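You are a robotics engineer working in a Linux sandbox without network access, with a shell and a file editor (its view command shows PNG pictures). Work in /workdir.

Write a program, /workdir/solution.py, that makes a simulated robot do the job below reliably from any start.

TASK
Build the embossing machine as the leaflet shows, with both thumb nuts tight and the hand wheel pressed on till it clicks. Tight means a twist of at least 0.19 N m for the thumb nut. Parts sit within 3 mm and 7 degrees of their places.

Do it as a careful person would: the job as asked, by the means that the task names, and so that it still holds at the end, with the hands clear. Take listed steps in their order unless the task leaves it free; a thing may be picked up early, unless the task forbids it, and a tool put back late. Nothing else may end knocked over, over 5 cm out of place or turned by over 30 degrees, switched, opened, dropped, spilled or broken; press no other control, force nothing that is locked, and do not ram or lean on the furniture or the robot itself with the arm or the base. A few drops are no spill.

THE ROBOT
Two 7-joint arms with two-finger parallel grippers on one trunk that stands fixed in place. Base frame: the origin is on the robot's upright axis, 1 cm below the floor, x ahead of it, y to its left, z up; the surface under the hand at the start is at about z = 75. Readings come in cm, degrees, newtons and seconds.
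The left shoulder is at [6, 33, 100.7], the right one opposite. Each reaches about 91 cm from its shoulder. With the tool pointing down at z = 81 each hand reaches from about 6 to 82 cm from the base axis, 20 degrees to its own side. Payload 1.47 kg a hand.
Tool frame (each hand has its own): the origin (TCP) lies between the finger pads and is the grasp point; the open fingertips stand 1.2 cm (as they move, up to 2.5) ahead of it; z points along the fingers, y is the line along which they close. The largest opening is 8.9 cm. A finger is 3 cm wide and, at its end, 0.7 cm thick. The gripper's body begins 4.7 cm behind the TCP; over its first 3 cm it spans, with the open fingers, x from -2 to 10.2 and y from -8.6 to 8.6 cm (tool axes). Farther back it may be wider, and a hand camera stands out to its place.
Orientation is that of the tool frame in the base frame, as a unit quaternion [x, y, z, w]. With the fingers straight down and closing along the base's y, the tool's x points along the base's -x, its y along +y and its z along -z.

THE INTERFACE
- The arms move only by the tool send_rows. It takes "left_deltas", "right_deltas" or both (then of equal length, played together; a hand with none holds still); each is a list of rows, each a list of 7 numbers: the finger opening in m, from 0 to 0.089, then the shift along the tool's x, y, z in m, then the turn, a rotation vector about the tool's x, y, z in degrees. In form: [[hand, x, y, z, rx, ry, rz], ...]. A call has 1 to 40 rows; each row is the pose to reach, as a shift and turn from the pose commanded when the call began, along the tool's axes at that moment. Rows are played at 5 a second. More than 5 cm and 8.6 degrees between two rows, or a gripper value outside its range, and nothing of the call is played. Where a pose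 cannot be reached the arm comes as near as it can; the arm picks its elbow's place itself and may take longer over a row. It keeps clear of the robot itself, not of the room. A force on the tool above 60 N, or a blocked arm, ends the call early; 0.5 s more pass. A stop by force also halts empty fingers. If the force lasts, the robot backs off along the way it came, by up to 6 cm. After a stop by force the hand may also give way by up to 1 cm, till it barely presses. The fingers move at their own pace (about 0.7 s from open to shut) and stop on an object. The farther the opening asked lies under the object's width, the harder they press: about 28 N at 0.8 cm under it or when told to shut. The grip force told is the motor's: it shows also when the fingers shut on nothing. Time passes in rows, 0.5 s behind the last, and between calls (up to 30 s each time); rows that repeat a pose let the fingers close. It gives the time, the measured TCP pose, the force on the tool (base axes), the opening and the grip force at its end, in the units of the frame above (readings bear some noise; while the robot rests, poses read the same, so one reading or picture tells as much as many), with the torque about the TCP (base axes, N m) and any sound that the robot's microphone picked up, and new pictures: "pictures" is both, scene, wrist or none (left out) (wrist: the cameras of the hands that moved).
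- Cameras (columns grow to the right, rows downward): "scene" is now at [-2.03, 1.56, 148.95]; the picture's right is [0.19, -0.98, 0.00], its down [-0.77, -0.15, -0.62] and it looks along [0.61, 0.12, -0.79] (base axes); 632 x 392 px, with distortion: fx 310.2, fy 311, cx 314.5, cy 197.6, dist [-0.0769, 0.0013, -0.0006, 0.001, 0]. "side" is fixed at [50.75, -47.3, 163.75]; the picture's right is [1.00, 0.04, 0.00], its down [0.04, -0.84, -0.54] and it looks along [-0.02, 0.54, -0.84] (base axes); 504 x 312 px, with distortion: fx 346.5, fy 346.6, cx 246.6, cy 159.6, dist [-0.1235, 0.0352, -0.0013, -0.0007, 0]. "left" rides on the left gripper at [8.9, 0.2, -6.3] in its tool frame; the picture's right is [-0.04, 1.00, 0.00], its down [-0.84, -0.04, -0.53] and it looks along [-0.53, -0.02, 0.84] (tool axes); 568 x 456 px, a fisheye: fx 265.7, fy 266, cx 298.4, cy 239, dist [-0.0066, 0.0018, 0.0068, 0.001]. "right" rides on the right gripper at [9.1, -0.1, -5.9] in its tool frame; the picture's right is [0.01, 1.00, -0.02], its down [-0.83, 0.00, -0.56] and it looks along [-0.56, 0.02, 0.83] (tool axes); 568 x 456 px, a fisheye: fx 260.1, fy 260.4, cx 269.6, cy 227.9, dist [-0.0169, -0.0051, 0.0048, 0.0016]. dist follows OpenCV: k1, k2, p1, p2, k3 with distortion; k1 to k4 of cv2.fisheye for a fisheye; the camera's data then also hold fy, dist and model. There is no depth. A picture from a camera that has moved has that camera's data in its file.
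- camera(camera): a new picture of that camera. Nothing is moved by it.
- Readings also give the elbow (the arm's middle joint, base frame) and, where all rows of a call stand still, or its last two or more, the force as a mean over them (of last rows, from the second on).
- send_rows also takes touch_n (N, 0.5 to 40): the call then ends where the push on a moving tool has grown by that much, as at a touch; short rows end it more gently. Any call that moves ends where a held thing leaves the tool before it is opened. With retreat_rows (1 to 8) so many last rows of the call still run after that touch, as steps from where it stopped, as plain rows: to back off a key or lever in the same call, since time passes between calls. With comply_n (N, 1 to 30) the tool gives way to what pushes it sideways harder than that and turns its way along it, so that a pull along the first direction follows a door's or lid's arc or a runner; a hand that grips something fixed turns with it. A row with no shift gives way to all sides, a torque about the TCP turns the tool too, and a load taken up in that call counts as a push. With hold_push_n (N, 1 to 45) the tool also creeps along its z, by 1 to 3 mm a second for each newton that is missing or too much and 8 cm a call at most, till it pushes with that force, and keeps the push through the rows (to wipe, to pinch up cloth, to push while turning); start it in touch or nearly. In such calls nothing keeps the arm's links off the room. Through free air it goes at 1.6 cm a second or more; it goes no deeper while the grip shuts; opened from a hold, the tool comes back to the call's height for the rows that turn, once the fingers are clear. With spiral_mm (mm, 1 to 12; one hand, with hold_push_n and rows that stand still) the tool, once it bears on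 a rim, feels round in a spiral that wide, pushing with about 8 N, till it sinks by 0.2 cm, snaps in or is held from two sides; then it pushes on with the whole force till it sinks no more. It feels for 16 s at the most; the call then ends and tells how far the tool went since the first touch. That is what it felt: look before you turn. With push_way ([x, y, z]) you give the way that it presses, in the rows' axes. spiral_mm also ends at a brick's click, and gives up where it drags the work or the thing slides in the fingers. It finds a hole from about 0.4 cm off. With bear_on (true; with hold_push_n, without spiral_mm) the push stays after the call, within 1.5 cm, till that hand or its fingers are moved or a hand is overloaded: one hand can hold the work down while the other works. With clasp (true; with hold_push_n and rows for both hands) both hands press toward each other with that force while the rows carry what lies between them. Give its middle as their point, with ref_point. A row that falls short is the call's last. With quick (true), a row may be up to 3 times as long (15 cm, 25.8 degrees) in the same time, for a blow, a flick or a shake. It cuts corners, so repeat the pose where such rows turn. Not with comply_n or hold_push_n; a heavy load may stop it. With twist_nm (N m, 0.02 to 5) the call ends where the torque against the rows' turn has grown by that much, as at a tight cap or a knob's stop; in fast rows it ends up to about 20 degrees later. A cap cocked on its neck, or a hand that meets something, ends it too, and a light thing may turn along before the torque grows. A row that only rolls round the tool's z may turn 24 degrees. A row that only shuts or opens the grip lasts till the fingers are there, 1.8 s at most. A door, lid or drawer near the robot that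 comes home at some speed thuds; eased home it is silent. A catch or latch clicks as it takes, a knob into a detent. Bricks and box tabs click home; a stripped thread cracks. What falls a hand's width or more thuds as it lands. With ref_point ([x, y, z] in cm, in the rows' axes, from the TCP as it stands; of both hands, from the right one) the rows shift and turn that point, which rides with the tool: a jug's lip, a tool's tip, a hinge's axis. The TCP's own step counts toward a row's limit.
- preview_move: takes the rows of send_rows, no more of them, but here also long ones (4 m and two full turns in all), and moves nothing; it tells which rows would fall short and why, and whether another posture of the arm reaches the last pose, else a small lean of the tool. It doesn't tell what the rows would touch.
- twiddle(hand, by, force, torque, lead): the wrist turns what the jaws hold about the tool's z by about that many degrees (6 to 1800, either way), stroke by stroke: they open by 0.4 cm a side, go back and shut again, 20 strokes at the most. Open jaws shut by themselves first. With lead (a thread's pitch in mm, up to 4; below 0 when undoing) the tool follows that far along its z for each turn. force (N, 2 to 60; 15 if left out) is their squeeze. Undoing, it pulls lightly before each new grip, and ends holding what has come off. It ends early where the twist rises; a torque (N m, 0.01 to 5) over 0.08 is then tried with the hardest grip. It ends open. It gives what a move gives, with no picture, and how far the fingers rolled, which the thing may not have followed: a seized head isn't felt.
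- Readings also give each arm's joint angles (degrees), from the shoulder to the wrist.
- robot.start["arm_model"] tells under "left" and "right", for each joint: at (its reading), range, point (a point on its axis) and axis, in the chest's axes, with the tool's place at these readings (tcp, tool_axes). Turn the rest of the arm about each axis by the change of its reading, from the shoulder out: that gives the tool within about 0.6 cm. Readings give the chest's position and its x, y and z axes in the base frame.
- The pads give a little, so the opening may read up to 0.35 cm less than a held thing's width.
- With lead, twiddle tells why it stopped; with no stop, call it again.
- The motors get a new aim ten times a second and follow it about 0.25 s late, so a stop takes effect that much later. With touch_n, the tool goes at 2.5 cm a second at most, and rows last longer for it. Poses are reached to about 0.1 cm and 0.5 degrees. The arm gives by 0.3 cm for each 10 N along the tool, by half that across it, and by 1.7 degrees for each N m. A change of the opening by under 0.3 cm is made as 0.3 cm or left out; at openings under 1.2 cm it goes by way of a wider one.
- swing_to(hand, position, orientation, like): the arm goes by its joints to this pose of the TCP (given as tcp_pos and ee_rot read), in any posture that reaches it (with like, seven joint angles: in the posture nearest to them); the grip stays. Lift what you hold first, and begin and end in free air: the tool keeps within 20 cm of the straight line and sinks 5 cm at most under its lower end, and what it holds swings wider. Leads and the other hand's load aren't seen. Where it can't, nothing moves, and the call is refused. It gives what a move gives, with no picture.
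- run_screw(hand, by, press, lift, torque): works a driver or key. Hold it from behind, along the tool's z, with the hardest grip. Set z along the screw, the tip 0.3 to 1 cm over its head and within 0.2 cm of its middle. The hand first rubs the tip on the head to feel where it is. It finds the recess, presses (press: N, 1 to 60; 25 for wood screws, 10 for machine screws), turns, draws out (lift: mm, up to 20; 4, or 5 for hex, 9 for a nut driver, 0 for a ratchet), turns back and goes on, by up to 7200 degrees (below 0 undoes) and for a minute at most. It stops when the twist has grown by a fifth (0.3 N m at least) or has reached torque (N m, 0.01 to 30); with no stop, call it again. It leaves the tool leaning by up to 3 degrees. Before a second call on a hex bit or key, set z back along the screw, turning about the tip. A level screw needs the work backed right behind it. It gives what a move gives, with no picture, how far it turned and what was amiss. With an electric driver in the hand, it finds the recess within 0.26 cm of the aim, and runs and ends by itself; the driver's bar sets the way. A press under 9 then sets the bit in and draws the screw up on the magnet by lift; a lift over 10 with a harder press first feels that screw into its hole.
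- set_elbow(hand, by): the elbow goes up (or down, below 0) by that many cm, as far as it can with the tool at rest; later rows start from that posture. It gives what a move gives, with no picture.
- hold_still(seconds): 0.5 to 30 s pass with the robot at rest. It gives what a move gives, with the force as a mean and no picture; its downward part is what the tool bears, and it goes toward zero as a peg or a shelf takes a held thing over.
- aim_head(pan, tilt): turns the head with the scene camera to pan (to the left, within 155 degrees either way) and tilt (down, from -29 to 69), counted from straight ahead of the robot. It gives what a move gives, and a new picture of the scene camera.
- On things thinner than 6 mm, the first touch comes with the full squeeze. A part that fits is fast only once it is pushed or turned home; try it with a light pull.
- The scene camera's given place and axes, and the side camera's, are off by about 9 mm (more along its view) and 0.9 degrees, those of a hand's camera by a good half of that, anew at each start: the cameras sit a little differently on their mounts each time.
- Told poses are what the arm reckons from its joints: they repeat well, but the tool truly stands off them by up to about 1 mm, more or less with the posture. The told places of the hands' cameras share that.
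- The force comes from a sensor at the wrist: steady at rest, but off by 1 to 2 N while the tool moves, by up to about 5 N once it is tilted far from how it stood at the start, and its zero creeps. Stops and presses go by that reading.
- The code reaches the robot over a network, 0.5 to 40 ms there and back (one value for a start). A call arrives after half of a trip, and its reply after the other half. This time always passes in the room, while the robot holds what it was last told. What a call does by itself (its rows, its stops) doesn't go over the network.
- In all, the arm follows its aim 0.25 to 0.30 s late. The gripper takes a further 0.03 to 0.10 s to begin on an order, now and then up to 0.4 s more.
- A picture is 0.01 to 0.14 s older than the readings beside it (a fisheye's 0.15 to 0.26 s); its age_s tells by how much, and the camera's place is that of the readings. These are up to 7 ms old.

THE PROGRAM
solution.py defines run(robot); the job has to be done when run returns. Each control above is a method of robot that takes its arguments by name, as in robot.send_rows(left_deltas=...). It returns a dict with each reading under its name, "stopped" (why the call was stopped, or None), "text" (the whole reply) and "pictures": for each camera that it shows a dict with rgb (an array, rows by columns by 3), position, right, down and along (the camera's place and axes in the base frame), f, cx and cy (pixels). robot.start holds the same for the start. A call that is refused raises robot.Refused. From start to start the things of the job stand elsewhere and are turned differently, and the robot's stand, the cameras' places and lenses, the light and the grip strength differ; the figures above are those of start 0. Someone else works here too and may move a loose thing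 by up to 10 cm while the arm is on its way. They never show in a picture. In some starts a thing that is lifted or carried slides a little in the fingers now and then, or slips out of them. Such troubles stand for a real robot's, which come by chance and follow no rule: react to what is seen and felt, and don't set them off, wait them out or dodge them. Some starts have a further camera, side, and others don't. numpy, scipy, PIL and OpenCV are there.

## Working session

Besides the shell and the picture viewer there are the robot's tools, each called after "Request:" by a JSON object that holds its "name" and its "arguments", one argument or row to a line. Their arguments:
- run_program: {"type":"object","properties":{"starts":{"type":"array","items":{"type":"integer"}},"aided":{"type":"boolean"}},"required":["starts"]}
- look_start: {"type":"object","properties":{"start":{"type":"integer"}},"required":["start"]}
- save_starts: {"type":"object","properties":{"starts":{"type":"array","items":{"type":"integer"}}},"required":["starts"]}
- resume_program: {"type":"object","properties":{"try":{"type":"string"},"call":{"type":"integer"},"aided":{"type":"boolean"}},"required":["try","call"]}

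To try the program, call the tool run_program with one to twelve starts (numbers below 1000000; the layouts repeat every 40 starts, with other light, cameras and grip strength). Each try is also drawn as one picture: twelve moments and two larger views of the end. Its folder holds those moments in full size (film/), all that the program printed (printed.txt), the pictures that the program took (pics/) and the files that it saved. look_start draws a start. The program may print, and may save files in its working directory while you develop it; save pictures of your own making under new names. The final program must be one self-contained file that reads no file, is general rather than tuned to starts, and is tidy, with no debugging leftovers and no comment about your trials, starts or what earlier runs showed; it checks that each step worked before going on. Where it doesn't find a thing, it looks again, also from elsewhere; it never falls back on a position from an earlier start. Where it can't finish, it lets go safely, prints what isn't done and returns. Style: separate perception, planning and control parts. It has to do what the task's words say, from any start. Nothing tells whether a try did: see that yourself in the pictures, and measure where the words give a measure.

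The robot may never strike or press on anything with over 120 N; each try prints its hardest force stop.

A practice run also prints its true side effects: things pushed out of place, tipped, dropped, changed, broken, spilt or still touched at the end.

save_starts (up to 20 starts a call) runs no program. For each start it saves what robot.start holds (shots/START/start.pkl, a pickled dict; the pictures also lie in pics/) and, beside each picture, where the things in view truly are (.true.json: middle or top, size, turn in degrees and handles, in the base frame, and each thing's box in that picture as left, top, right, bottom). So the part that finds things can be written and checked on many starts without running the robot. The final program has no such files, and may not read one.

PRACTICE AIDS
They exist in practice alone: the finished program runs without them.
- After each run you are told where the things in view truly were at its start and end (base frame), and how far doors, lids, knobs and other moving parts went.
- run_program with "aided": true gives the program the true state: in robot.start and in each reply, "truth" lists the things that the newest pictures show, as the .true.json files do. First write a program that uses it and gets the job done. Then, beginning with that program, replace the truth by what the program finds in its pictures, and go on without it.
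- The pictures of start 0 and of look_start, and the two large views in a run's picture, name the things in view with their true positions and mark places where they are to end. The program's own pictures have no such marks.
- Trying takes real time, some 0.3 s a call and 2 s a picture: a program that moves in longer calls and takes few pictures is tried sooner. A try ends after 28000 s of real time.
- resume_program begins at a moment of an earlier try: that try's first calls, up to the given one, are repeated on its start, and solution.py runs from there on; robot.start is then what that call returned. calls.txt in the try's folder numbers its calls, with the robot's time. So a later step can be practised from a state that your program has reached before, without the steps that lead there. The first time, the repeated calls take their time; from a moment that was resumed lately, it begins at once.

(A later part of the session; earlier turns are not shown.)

```bash
cd /workdir && ls -la . src dev runs && cat src/a_geometry.py
```

```text
.:
total 76
drwxr-xr-x  8 agent agent  4096 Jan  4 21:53 .
drwxr-xr-x 22 root  root   4096 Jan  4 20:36 ..
drwxr-xr-x  2 agent agent  4096 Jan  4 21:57 dev
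drwxr-xr-x  2 agent agent  4096 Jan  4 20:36 pics
drwxr-xr-x 10 agent agent  4096 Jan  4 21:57 runs
drwxr-xr-x 42 agent agent  4096 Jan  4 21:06 shots
-rw-r--r--  1 agent agent 41074 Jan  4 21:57 solution.py
drwxr-xr-x  2 agent agent  4096 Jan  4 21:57 src
drwxr-xr-x  3 agent agent  4096 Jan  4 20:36 start0

dev:
total 2292
drwxr-xr-x 2 agent agent    4096 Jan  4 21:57 .
drwxr-xr-x 8 agent agent    4096 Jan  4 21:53 ..
-rw-r--r-- 1 agent agent    1907 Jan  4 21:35 ba.py
-rw-r--r-- 1 agent agent    3718 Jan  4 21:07 base.py
-rw-r--r-- 1 agent agent     293 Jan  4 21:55 cal2.pkl
-rw-r--r-- 1 agent agent     293 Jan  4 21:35 cal_006_start20.pkl
-rw-r--r-- 1 agent agent    4380 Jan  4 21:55 dims.py
-rw-r--r-- 1 agent agent    1226 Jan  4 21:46 ex1.py
-rw-r--r-- 1 agent agent    2176 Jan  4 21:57 ex2.py
-rw-r--r-- 1 agent agent    1991 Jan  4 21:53 fit1.py
-rw-r--r-- 1 agent agent    1129 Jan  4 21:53 fit2.py
-rw-r--r-- 1 agent agent    3289 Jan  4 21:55 fit3.py
-rw-r--r-- 1 agent agent     864 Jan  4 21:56 fit4.py
-rw-r--r-- 1 agent agent    1982 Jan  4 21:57 log.py
-rw-r--r-- 1 agent agent 1046742 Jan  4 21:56 m.png
-rw-r--r-- 1 agent agent 1216869 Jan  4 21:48 m2.png
-rw-r--r-- 1 agent agent     634 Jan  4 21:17 mont.py
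-rw-r--r-- 1 agent agent     661 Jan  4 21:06 tab.py
-rw-r--r-- 1 agent agent    1834 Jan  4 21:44 util.py
-rw-r--r-- 1 agent agent    1764 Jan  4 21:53 viz.py

runs:
total 40
drwxr-xr-x 10 agent agent 4096 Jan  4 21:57 .
drwxr-xr-x  8 agent agent 4096 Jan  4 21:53 ..
drwxr-xr-x  3 agent agent 4096 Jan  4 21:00 002_start1
drwxr-xr-x  4 agent agent 4096 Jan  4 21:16 004_start0
drwxr-xr-x  4 agent agent 4096 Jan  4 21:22 005_start5
drwxr-xr-x  4 agent agent 4096 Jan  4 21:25 006_start20
drwxr-xr-x  4 agent agent 4096 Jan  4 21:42 007_start20
drwxr-xr-x  4 agent agent 4096 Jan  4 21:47 008_start20
drwxr-xr-x  4 agent agent 4096 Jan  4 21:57 009_start1
drwxr-xr-x  4 agent agent 4096 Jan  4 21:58 009_start15

src:
total 56
drwxr-xr-x 2 agent agent  4096 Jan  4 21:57 .
drwxr-xr-x 8 agent agent  4096 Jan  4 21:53 ..
-rw-r--r-- 1 agent agent  7424 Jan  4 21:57 a_geometry.py
-rw-r--r-- 1 agent agent  5178 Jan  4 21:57 b_shapes.py
-rw-r--r-- 1 agent agent 11364 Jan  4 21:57 c_vision.py
-rw-r--r-- 1 agent agent  8648 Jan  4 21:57 e_reach.py
-rw-r--r-- 1 agent agent  4302 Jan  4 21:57 g_arm.py
"""Builds the embossing machine from its kit, in the order of the leaflet.

Lengths are in cm, angles in degrees, poses are 4 x 4 matrices in the base frame.
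The machine's own axes: x along the rollers from the gears to the hand wheel, y along the feed, z up.
"""
import itertools
from functools import lru_cache

import cv2
import numpy as np
from scipy import ndimage
from scipy.spatial import ConvexHull
from scipy.spatial.transform import Rotation

# =====================================================================================================
# Geometry: poses, solids and the shapes of the kit
# =====================================================================================================

inv = np.linalg.inv
norm = np.linalg.norm


def shift(x=0.0, y=0.0, z=0.0):
    pose = np.eye(4)
    pose[:3, 3] = x, y, z
    return pose


def turn(axis, degrees):
    i, j = {"x": (1, 2), "y": (2, 0), "z": (0, 1)}[axis]
    c, s = np.cos(np.radians(degrees)), np.sin(np.radians(degrees))
    pose = np.eye(4)
    pose[i, i], pose[i, j], pose[j, i], pose[j, j] = c, -s, s, c
    return pose


def from_step(step):
    """The pose of a shift and a rotation vector."""
    pose = shift(*step[:3])
    pose[:3, :3] = cv2.Rodrigues(np.radians(np.asarray(step[3:6], float)))[0]
    return pose


def to_step(pose):
    return np.r_[pose[:3, 3], Rotation.from_matrix(pose[:3, :3]).as_rotvec(degrees=True)]


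def gap(a, b):
    """Distance and angle between two poses."""
    step = to_step(inv(a) @ b)
    return norm(step[:3]), norm(step[3:])


def between(a, b, share):
    return a @ from_step(share * to_step(inv(a) @ b))


def carry(pose, points):
    return np.asarray(points, float) @ pose[:3, :3].T + pose[:3, 3]


def heading(pose):
    return np.degrees(np.arctan2(pose[1, 0], pose[0, 0]))


def wrap(degrees, period=360.0):
    return (degrees + period / 2) % period - period / 2


def unit(vectors):
    return vectors / (norm(vectors, axis=-1, keepdims=True) + 1e-12)


def box(xs, ys, zs):
    return np.array(list(itertools.product(xs, ys, zs)), float)


def lathe(axis, profile, centre=(0.0, 0.0), sides=24):
    """Corners of a convex solid of revolution; the profile lists (place along the axis, radius)."""
    angles = 2 * np.pi * np.arange(sides) / sides
    rings = np.array([(h, centre[0] + r * np.cos(a), centre[1] + r * np.sin(a)) for h, r in profile for a in angles])
    return rings if axis == "x" else rings[:, [1, 2, 0]]


class Shape:
    """A union of convex solids, with points along its edges for matching against pictures."""

    def __init__(self, solids, spacing, holes=()):
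        self.solids = solids
        self.corners = np.vstack(solids)
        self.low, self.high = self.corners.min(0), self.corners.max(0)
        self.middle, self.radius = (self.low + self.high) / 2, norm(self.high - self.low) / 2
        hulls = [ConvexHull(corners) for corners in solids]
        faces = [np.unique(hull.equations.round(6), axis=0) for hull in hulls]
        self.faces = np.vstack(faces).astype(np.float32)
        self.first_face = np.cumsum([0] + [len(f) for f in faces[:-1]])
        edges = np.vstack([self._edge_points(hull, spacing) for hull in hulls])
        edges = np.vstack([edges[self._is_crease(edges)]] + [self._rim_points(*hole) for hole in holes])
        self.points, self.tangents, self.side_a, self.side_b = edges.transpose(1, 0, 2)
        self.sharp = (self.side_a * self.side_b).sum(1) < np.cos(np.radians(33))
        surface = np.vstack([self.corners, self.points])
        self.probes = surface[np.unique(np.floor(surface / 0.45), axis=0, return_index=True)[1]]

    @staticmethod
    def _edge_points(hull, spacing):
        rows = []
        for face, (corners, neighbours) in enumerate(zip(hull.simplices, hull.neighbors)):
            for k, other in enumerate(neighbours):
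                side_a, side_b = hull.equations[face, :3], hull.equations[other, :3]
                if other > face and side_a @ side_b < 0.9999:
                    a, b = hull.points[np.delete(corners, k)]
                    count = max(1, round(norm(b - a) / spacing))
                    rows += [(a + (b - a) * (i + 0.5) / count, unit(b - a), side_a, side_b) for i in range(count)]
        return np.array(rows)

    def _is_crease(self, edges):
        """False for edges that are buried, or that are only the seam of two solids in a flat face."""
        points, tangents, side = edges[:, 0], edges[:, 1], edges[:, 2]
        across = np.cross(tangents, side)
        filled = sum(self.distance(points + 0.02 * (np.cos(a) * side + np.sin(a) * across)) < 1e-4
                     for a in np.radians([-95, -85, 0, 85, 95, 180]))
        return (filled < 3) | (filled == 4) | (filled == 5)

    @staticmethod
    def _rim_points(centre, radius):
        up = np.array([0.0, 0.0, 1.0])
        spokes = [np.array([np.cos(a), np.sin(a), 0.0]) for a in np.arange(16) * np.pi / 8]
        return np.array([(centre + radius * spoke, np.cross(up, spoke), up, up - spoke) for spoke in spokes]) \
            / np.array([1, 1, 1, np.sqrt(2)])[:, None]

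    def distance(self, points):
        """How far points lie outside the shape at least; below zero inside."""
        heights = points.astype(np.float32) @ self.faces[:, :3].T + self.faces[:, 3]
        return np.maximum.reduceat(heights, self.first_face, axis=1).min(1)

    def blocks(self, points, eye):
        """Whether the shape lies between each point and the eye."""
        near = points.astype(np.float32) @ self.faces[:, :3].T + self.faces[:, 3]
        far = self.faces[:, :3] @ eye.astype(np.float32) + self.faces[:, 3]
        with np.errstate(divide="ignore", invalid="ignore"):
            crossing = near / (near - far)
        enter = np.maximum.reduceat(np.where(near > 0, np.where(far > 0, 2, crossing), 0), self.first_face, axis=1)
        leave = np.minimum.reduceat(np.where((near <= 0) & (far > 0), crossing, 1), self.first_face, axis=1)
        return (enter < leave).any(1)

    def edges_seen(self, eye):
        """Indices of the edge points that show from the eye."""
        toward = eye - self.points
        front_a, front_b = (toward * self.side_a).sum(1) > 0, (toward * self.side_b).sum(1) > 0
        index = np.flatnonzero(np.where(self.sharp, front_a | front_b, front_a ^ front_b))
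        lifted = self.points[index] + 0.03 * unit(toward[index]) + 0.003 * (self.side_a + self.side_b)[index]
        return index[~self.blocks(lifted, eye)]


class Body:
    """A shape at a place in the room."""

    def __init__(self, kind, pose, scale=1.0, shape=None):
        self.kind, self.pose, self.scale = kind, pose, scale
        self.shape = shape or kit_shape(kind)

    def at(self, pose):
        return Body(self.kind, pose, self.scale, self.shape)

    @property
    def placement(self):
        return self.pose @ np.diag([self.scale] * 3 + [1.0])

    @property
    def middle(self):
        return carry(self.placement, self.shape.middle)

    @property
    def radius(self):
        return self.scale * self.shape.radius

    @property
    def probes(self):
        return carry(self.placement, self.shape.probes)

    def distance(self, points):
        return self.scale * self.shape.distance(carry(inv(self.placement), points))

    def blocks(self, points, eye):
        back = inv(self.placement)
        return self.shape.blocks(carry(back, points), carry(back, eye))
```

```bash
cd /workdir && cat src/b_shapes.py src/c_vision.py
```

```text
# The kit's measures at scale 1. The scale itself is measured in the pictures.
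DECK, UPRIGHT_IN, UPRIGHT_OUT, SLOT_FOOT, UPRIGHT_TOP, STUD_TOP = 1.8, 5.0, 5.8, 4.1, 10.07, 11.8
STUD = np.array([5.4, 1.7])
POCKET_Y = 5.4
BOARD = 0.6
JOURNAL, BLOCK_HEIGHT, BRIDGE_PLATE, NUT_HEIGHT = 1.0, 1.95, 0.55, 1.5
LONG_SHAFT_END, SHORT_SHAFT_END, HUB_END = 8.2, 6.75, -2.25


def frame_solids():
    solids = [box((-7.14, 7.14), (-8.62, 8.62), (0.3, DECK))]
    prong = ((0.55, SLOT_FOOT), (2.6, SLOT_FOOT), (2.6, UPRIGHT_TOP), (0.75, UPRIGHT_TOP), (0.55, UPRIGHT_TOP - 0.35))
    for a in (-1, 1):
        upright, rim = (a * UPRIGHT_IN, a * UPRIGHT_OUT), (DECK, DECK + 0.5)
        solids.append(box(upright, (-2.6, 2.6), (DECK, SLOT_FOOT)))
        solids.append(lathe("z", ((UPRIGHT_TOP, 0.3), (STUD_TOP - 0.2, 0.3), (STUD_TOP, 0.12)), a * STUD, 12))
        for b in (-1, 1):
            solids.append(np.array([(x, b * y, z) for x in upright for y, z in prong]))
            solids.append(box((b * 4.08, b * 4.38), a * POCKET_Y + np.array([-2.58, 2.58]), rim))
            solids.append(box((-4.38, 4.38), a * POCKET_Y + b * np.array([2.58, 2.88]), rim))
    return solids


def roller_solids(shaft_end):
    pieces = ((-4.39, 4.39, 1.3, 32), (-6.75, shaft_end, 0.5, 16), (-6.62, -5.92, 1.6, 20), (6.04, 6.62, 0.7, 20))
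    return [lathe("x", ((a, radius), (b, radius)), sides=sides) for a, b, radius, sides in pieces]


def wheel_solids():
    return [lathe("x", ((HUB_END, 1.0), (-0.5, 1.0))),
            lathe("x", ((-0.5, 2.4), (-0.3, 2.6), (0.5, 2.6), (0.7, 2.4)), sides=36),
            lathe("x", ((0.7, 0.47), (2.23, 0.47)), (0.0, -1.82), 12)]


def roller_board_solids():
    cradles = [box((x - 0.4, x + 0.4), (y - 1.7, y + 1.7), (BOARD, 2.3)) for x in (-3.4, 3.4) for y in (-7.55, -0.9)]
    rails = [box((x - 0.4, x + 0.4), (3.4, 9.0), (BOARD, 1.4)) for x in (-3.0, 3.0)]
    return [box((-9.0, 9.0), (-11.0, 11.0), (0.05, BOARD))] + cradles + rails


def fittings_board_solids():
    pegs = [lathe("z", ((BOARD, 0.24), (1.4, 0.24)), (x, -4.0), 12) for x in (2.5, 7.5)]
    return [box((-10.5, 10.5), (-11.0, 11.0), (0.05, BOARD)), box((-8.6, -7.85), (-4.5, -2.5), (BOARD, 5.2))] + pegs


@lru_cache(None)
def kit_shape(kind):
    if kind == "bridge":
        solids = [box((-6.6, 6.6), (-2.7, 2.7), (0, BRIDGE_PLATE)), box((-2.73, 2.73), (-0.62, 0.62), (BRIDGE_PLATE, 2.38))]
        return Shape(solids, 0.25, [(np.r_[a * STUD, BRIDGE_PLATE], 0.35) for a in (-1, 1)])
    if kind == "nut":
        return Shape([lathe("z", ((0, 1.35), (NUT_HEIGHT, 1.35)), sides=10)], 0.15, [(np.r_[0, 0, NUT_HEIGHT], 0.33)])
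    solids, spacing = {
        "frame": (frame_solids(), 0.3),
        "long roller": (roller_solids(LONG_SHAFT_END), 0.25),
        "short roller": (roller_solids(SHORT_SHAFT_END), 0.25),
        "block": ([box((-0.675, -0.18), (-0.89, 0.89), (0.05, 1.9)), box((-0.18, 0.675), (-0.48, 0.48), (0.05, 1.9))], 0.1),
        "platform": ([box((-3.99, 3.99), (-2.48, 2.48), (3.62, 3.97))]
                     + [box((a * 3.49, a * 3.99), (-2.48, 2.48), (0.05, 3.62)) for a in (-1, 1)], 0.25),
        "wheel": (wheel_solids(), 0.25),
        "roller board": (roller_board_solids(), 0.5),
        "fittings board": (fittings_board_solids(), 0.5),
        "leaflet": ([np.vstack([box((-21, 21), (-9.65, 9.65), (0,)), box((-21, 21), (0,), (26.5,))])], 1.0),
    }[kind]
    return Shape(solids, spacing)


def finger_tip(opening):
    """How far the fingertips stand ahead of the TCP; they swing on links 5.5 cm long."""
    return np.sqrt(5.5 ** 2 - (opening / 2 - 0.9) ** 2) - 3.0


@lru_cache(None)
def pads_shape(opening):
    tip = finger_tip(opening)
    solids = []
    for side in (-1, 1):
        solids.append(box((-1.5, 1.5), side * (opening / 2 + np.array([0.0, 0.77])), (tip - 3.72, tip)))
        solids.append(box((-0.87, 0.87), side * (opening / 2 + np.array([0.3, 1.38])), (tip - 3.72, tip - 1.05)))
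    return Shape(solids, 0.12)


@lru_cache(None)
def hand_shape(opening):
    """Fingers, links, housing, wrist, camera and bracket, in the tool's axes."""
    tip = finger_tip(opening)
    solids = [np.vstack([box((-2.2, 2.2), (-5.0, 5.0), (-4.7,)), box((-3.7, 3.7), (-4.4, 4.4), (-15.0,))]),
              lathe("z", ((-15.0, 4.5), (-30.0, 5.5)), sides=8),
              carry(shift(9.65, 0, -7.3) @ turn("y", -33), box((-1.35, 1.35), (-1.4, 1.4), (-1.35, 1.35))),
              np.vstack([box((8.6,), (-0.6, 0.6), (-9.2, -8.0)), box((3.0,), (-0.6, 0.6), (-12.9, -11.5))])]
    for side in (-1, 1):
        def outward(*offsets):
            return side * (opening / 2 + np.array(offsets))
        solids.append(box((-1.52, 1.52), outward(0.0, 0.75), (tip - 4.0, tip)))
        solids.append(box((-0.9, 0.9), outward(0.3, 1.38), (tip - 4.0, tip - 1.05)))
        solids.append(np.vstack([box((-1.55, 1.55), outward(0.45, 1.5), (tip - 3.8,)),
                                 box((-1.55, 1.55), (side * 1.4, side * 2.6), (-7.3,))]))
        solids.append(np.vstack([box((-0.8, 0.8), outward(0.6, 1.4), (tip - 3.8,)),
                                 box((-0.8, 0.8), outward(1.0, 4.6), (tip - 6.4, tip - 7.6))]))
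    return Shape(solids, 0.5)


# =====================================================================================================
# Perception: pictures, and the matching of shapes against them
# =====================================================================================================

class View:
    """One picture, with its lens and its camera's place."""

    def __init__(self, picture, tool=None, opening=None, mount_error=None):
        self.rgb = np.asarray(picture["rgb"], np.float32)
        self.focal = np.array([picture["f"], picture.get("fy", picture["f"])])
        self.centre = np.array([picture["cx"], picture["cy"]])
        self.fisheye = picture.get("model") == "fisheye"
        self.lens = np.asarray(picture.get("dist", np.zeros(5)), float)
        self.told = shift(*picture["position"])
        axes = np.array([picture["right"], picture["down"], picture["along"]], float).T
        self.told[:3, :3] = Rotation.from_matrix(axes).as_matrix()
        self.tool = tool
        self.hand = None if tool is None else Body("hand", tool, shape=hand_shape(round(opening, 1)))
        self.pads = None if tool is None else Body("pads", tool, shape=pads_shape(round(opening, 2)))
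        self.correct(np.eye(4) if mount_error is None else mount_error)
        self.smooth = cv2.GaussianBlur(self.rgb, (0, 0), 0.6)
        self.usable = self._usable_pixels()
        self._edge_maps = {}

    def correct(self, mount_error):
        self.pose = self.told @ mount_error
        self.eye = self.pose[:3, 3]

    def _usable_pixels(self):
        """All but the margin, and the black corners of a fisheye's picture."""
        usable = np.zeros(self.rgb.shape[:2], bool)
        usable[4:-4, 4:-4] = True
        if self.fisheye:
            rows, columns = np.indices(usable.shape)
            radius = np.hypot(columns - self.centre[0], rows - self.centre[1])
            usable &= radius < np.percentile(radius[self.smooth.max(2) > 30], 99.8) - 6
        return usable

    def _bend(self, angle):
        return angle * np.polyval(np.r_[self.lens[3::-1], 1.0], angle ** 2)

    def pixels_of_local(self, local):
        if self.fisheye:
            aside = np.hypot(local[..., 0], local[..., 1]) + 1e-12
            flat = local[..., :2] * (self._bend(np.arctan2(aside, local[..., 2])) / aside)[..., None]
        else:
            x, y = np.moveaxis(local[..., :2] / np.maximum(local[..., 2:], 1e-3), -1, 0)
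            k1, k2, p1, p2, k3 = self.lens
            r2 = np.minimum(x * x + y * y, 3.0)
            radial = 1 + r2 * (k1 + r2 * (k2 + r2 * k3))
            flat = np.stack([x * radial + 2 * p1 * x * y + p2 * (r2 + 2 * x * x),
                             y * radial + 2 * p2 * x * y + p1 * (r2 + 2 * y * y)], -1)
        return flat * self.focal + self.centre

    def pixels(self, points):
        return self.pixels_of_local((points - self.eye) @ self.pose[:3, :3])

    def rays(self, pixels):
        flat = (np.asarray(pixels, float) - self.centre) / self.focal
        if self.fisheye:
            bent = norm(flat, axis=-1, keepdims=True) + 1e-12
            angle = bent
            for _ in range(8):
                angle = angle + bent - self._bend(angle)
            local = np.concatenate([flat * np.sin(angle) / bent, np.cos(angle)], -1)
        else:
            flat = cv2.undistortPoints(flat.reshape(-1, 1, 2), np.eye(3), self.lens).reshape(flat.shape)
            local = unit(np.concatenate([flat, np.ones_like(flat[..., :1])], -1))
        return local @ self.pose[:3, :3].T

    def on_level(self, pixels, height):
        rays = self.rays(pixels)
        return self.eye + rays * (height - self.eye[2]) / np.minimum(rays[..., 2:], -1e-3)

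    def cells(self, pixels):
        """Row and column indices of pixel places, held within the picture."""
        rows, columns = self.usable.shape
        return (np.clip(pixels[..., 1] + 0.5, 0, rows - 1).astype(int),
                np.clip(pixels[..., 0] + 0.5, 0, columns - 1).astype(int))

    def colours(self, pixels):
        grid = pixels.astype(np.float32).reshape(len(pixels), -1, 2)
        return cv2.remap(self.smooth, grid, None, cv2.INTER_CUBIC).reshape(pixels.shape[:-1] + (3,))

    def shows(self, points, screens=()):
        """Whether points lie in the picture, and behind neither the hand nor any of the screens."""
        seen = self.usable[self.cells(self.pixels(points))]
        for screen in screens:
            toward = unit(points - self.eye)
            passing = norm(np.cross(toward, screen.middle - self.eye), axis=1) < screen.radius
            index = np.flatnonzero(seen & passing)
            if len(index):
                seen[index] = ~screen.blocks(points[index] - 0.15 * toward[index], self.eye)
        return seen

    def outline(self, body, screens=()):
        """Indices, pixels and pixel normals of the body's edge points that this view shows."""
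        placement = body.placement
        index = body.shape.edges_seen(carry(inv(placement), self.eye))
        screens = list(screens) + ([self.hand] if self.hand and body.kind != "pads" else [])
        index = index[self.shows(carry(placement, body.shape.points[index]), screens)]
        pixels = self.pixels(carry(placement, body.shape.points[index]))
        ahead = self.pixels(carry(placement, body.shape.points[index] + 0.01 * body.shape.tangents[index]))
        return index, pixels, unit(ahead - pixels)[:, ::-1] * (1, -1)

    def edge_maps(self, spread):
        """Edge strength from 0 to 1 for eight directions, spread over so many pixels."""
        if spread not in self._edge_maps:
            soft = cv2.GaussianBlur(self.rgb, (0, 0), 1.0)
            dx, dy = (cv2.Sobel(soft, cv2.CV_32F, a, 1 - a, scale=0.125) for a in (1, 0))
            double = np.stack([(dx * dx - dy * dy).sum(2), 2 * (dx * dy).sum(2)], -1)
            energy = norm(double, axis=2)
            floor = (1.2 + 0.025 * soft.mean(2)) ** 2 + 0.7 * cv2.GaussianBlur(energy, (0, 0), 1.5)
            double *= (self.usable / (energy + floor))[..., None]
            maps = []
            for angle in np.arange(8) * np.pi / 4:
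                strength = np.clip(1.5 * double @ np.float32([np.cos(angle), np.sin(angle)]), 0, 1) ** 2
                wide = cv2.dilate(cv2.blur(strength, (2, 2)), np.ones((2 * spread - 1,) * 2, np.uint8))
                maps.append((255 * cv2.GaussianBlur(wide, (0, 0), 0.5 * spread)).astype(np.uint8))
            self._edge_maps[spread] = np.stack(maps)
        return self._edge_maps[spread]

    def nearest_edges(self, pixels, normals, reach):
        """For each pixel, how far along its normal a like-directed edge lies, and how clear that is (0 to 1)."""
        steps = np.arange(-reach - 1, reach + 1.01, 0.5)
        along = normals[:, ::-1] * (1, -1)
        patch = self.colours(pixels[:, None, None] + steps[:, None, None] * normals[:, None, None]
                             + np.array([-1.5, 0, 1.5])[:, None] * along[:, None, None])
        profile = patch.mean(2)
        slope = norm(profile[:, 2:] - profile[:, :-2], axis=2)
        skew = norm(patch[:, 2:-2, 2] - patch[:, 2:-2, 0], axis=2) / 3
        before, peak, after = slope[:, :-2], slope[:, 1:-1], slope[:, 2:]
        floor = 1.5 + 0.02 * profile[:, 2:-2].mean(2)
        merit = np.sqrt(peak / floor) * np.exp(-0.9 * (steps[2:-2] / reach) ** 2)
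        merit *= (peak >= before) & (peak > after) & (peak > floor) & (skew < 0.6 * peak)
        best = np.arange(len(pixels)), merit.argmax(1)
        fraction = 0.5 * (before - after)[best] / np.minimum((before - 2 * peak + after)[best], -1e-6)
        clearness = np.clip((peak / floor)[best] / 3, 0, 1) * (merit[best] > 0)
        return steps[2:-2][best[1]] + 0.5 * np.clip(fraction, -1, 1), clearness


def fit_edges(sightings, spreads, reaches, screens=()):
    """Finds the parameters under which modelled edges lie best on the edges in the pictures.

    sightings(parameters) lists (view, body). The parameters start at zero, and are expected within their
    spreads. Returns them, with the share of the edge points that found their edge.
    """
    spreads = np.asarray(spreads, float)
    free = np.flatnonzero(spreads)
    values, support = np.zeros(len(spreads)), 0.0
    for reach in reaches:
        nudged = [sightings(values + 1e-3 * np.eye(len(values))[k]) for k in free]
        slopes, misses, weights = [], [], []
        for n, (view, body) in enumerate(sightings(values)):
            index, pixels, normals = view.outline(body, screens)
            if len(index):
                miss, clearness = view.nearest_edges(pixels, normals, reach)
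                moved = np.array([carry(other[n][1].placement, other[n][1].shape.points[index]) for other in nudged])
                slopes.append(((view.pixels(moved) - pixels) * normals).sum(2).T / 1e-3)
                misses.append(miss)
                weights.append(clearness)
        if not slopes:
            return values, 0.0
        slopes, misses, weights = np.vstack(slopes), np.concatenate(misses), np.concatenate(weights)
        stiffness, change = 4 / spreads[free] ** 2, np.zeros(len(free))
        for tolerance in np.maximum(0.5, reach * np.array([0.6, 0.4, 0.3, 0.2, 0.2])):
            trust = weights / (1 + ((misses - slopes @ change) / tolerance) ** 2) ** 2
            change = np.linalg.solve(slopes.T * trust @ slopes + np.diag(stiffness),
                                     slopes.T * trust @ misses - stiffness * values[free])
        values[free] += change
        support = ((abs(misses - slopes @ change) < 1.0) & (weights > 0)).sum() / max(len(misses), 20)
    return values, support


def nudge(body, step):
    """The body shifted and turned about its middle, by a step in its own axes."""
    middle = body.shape.middle * body.scale
    return body.at(body.pose @ shift(*middle) @ from_step(step) @ shift(*-middle))


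def refine(body, views, spreads, reaches=(5, 3, 2, 2), screens=()):
    """The body moved onto its edges in the views, and the share of its edges found."""
    step, support = fit_edges(lambda step: [(view, nudge(body, step)) for view in views], spreads, reaches, screens)
    return nudge(body, step), support


def sweep(body, views, shifts, pitch, screens=()):
    """The best match of the body's edges among some shifts a pitch apart: its score, and the body there."""
    scores, count = np.zeros(len(shifts)), 0
    for view in views:
        index, _, normals = view.outline(body, screens)
        keep = np.unique(np.linspace(0, len(index) - 1, 80).astype(int)) if len(index) else []
        if len(keep) < 8:
            continue
        spread = int(np.clip(round(0.6 * pitch * view.focal[0] / norm(body.middle - view.eye)), 1, 6))
        directions = np.round(np.arctan2(normals[keep, 1], normals[keep, 0]) * 8 / np.pi).astype(int) % 8
        cells = view.cells(view.pixels(carry(body.placement, body.shape.points[index[keep]]) + shifts[:, None]))
        maps = view.edge_maps(spread)
        scores += (maps[(directions, *cells)] - 0.4 * maps[((directions + 4) % 8, *cells)]).sum(1) / 255
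        count += len(keep)
    best = scores.argmax()
    return scores[best] / max(count, 30), body.at(shift(*shifts[best]) @ body.pose)


def grid(extent, pitch, heights=(0.0,)):
    line = pitch * np.arange(-round(extent / pitch), round(extent / pitch) + 1)
    return box(line, line, heights)
```

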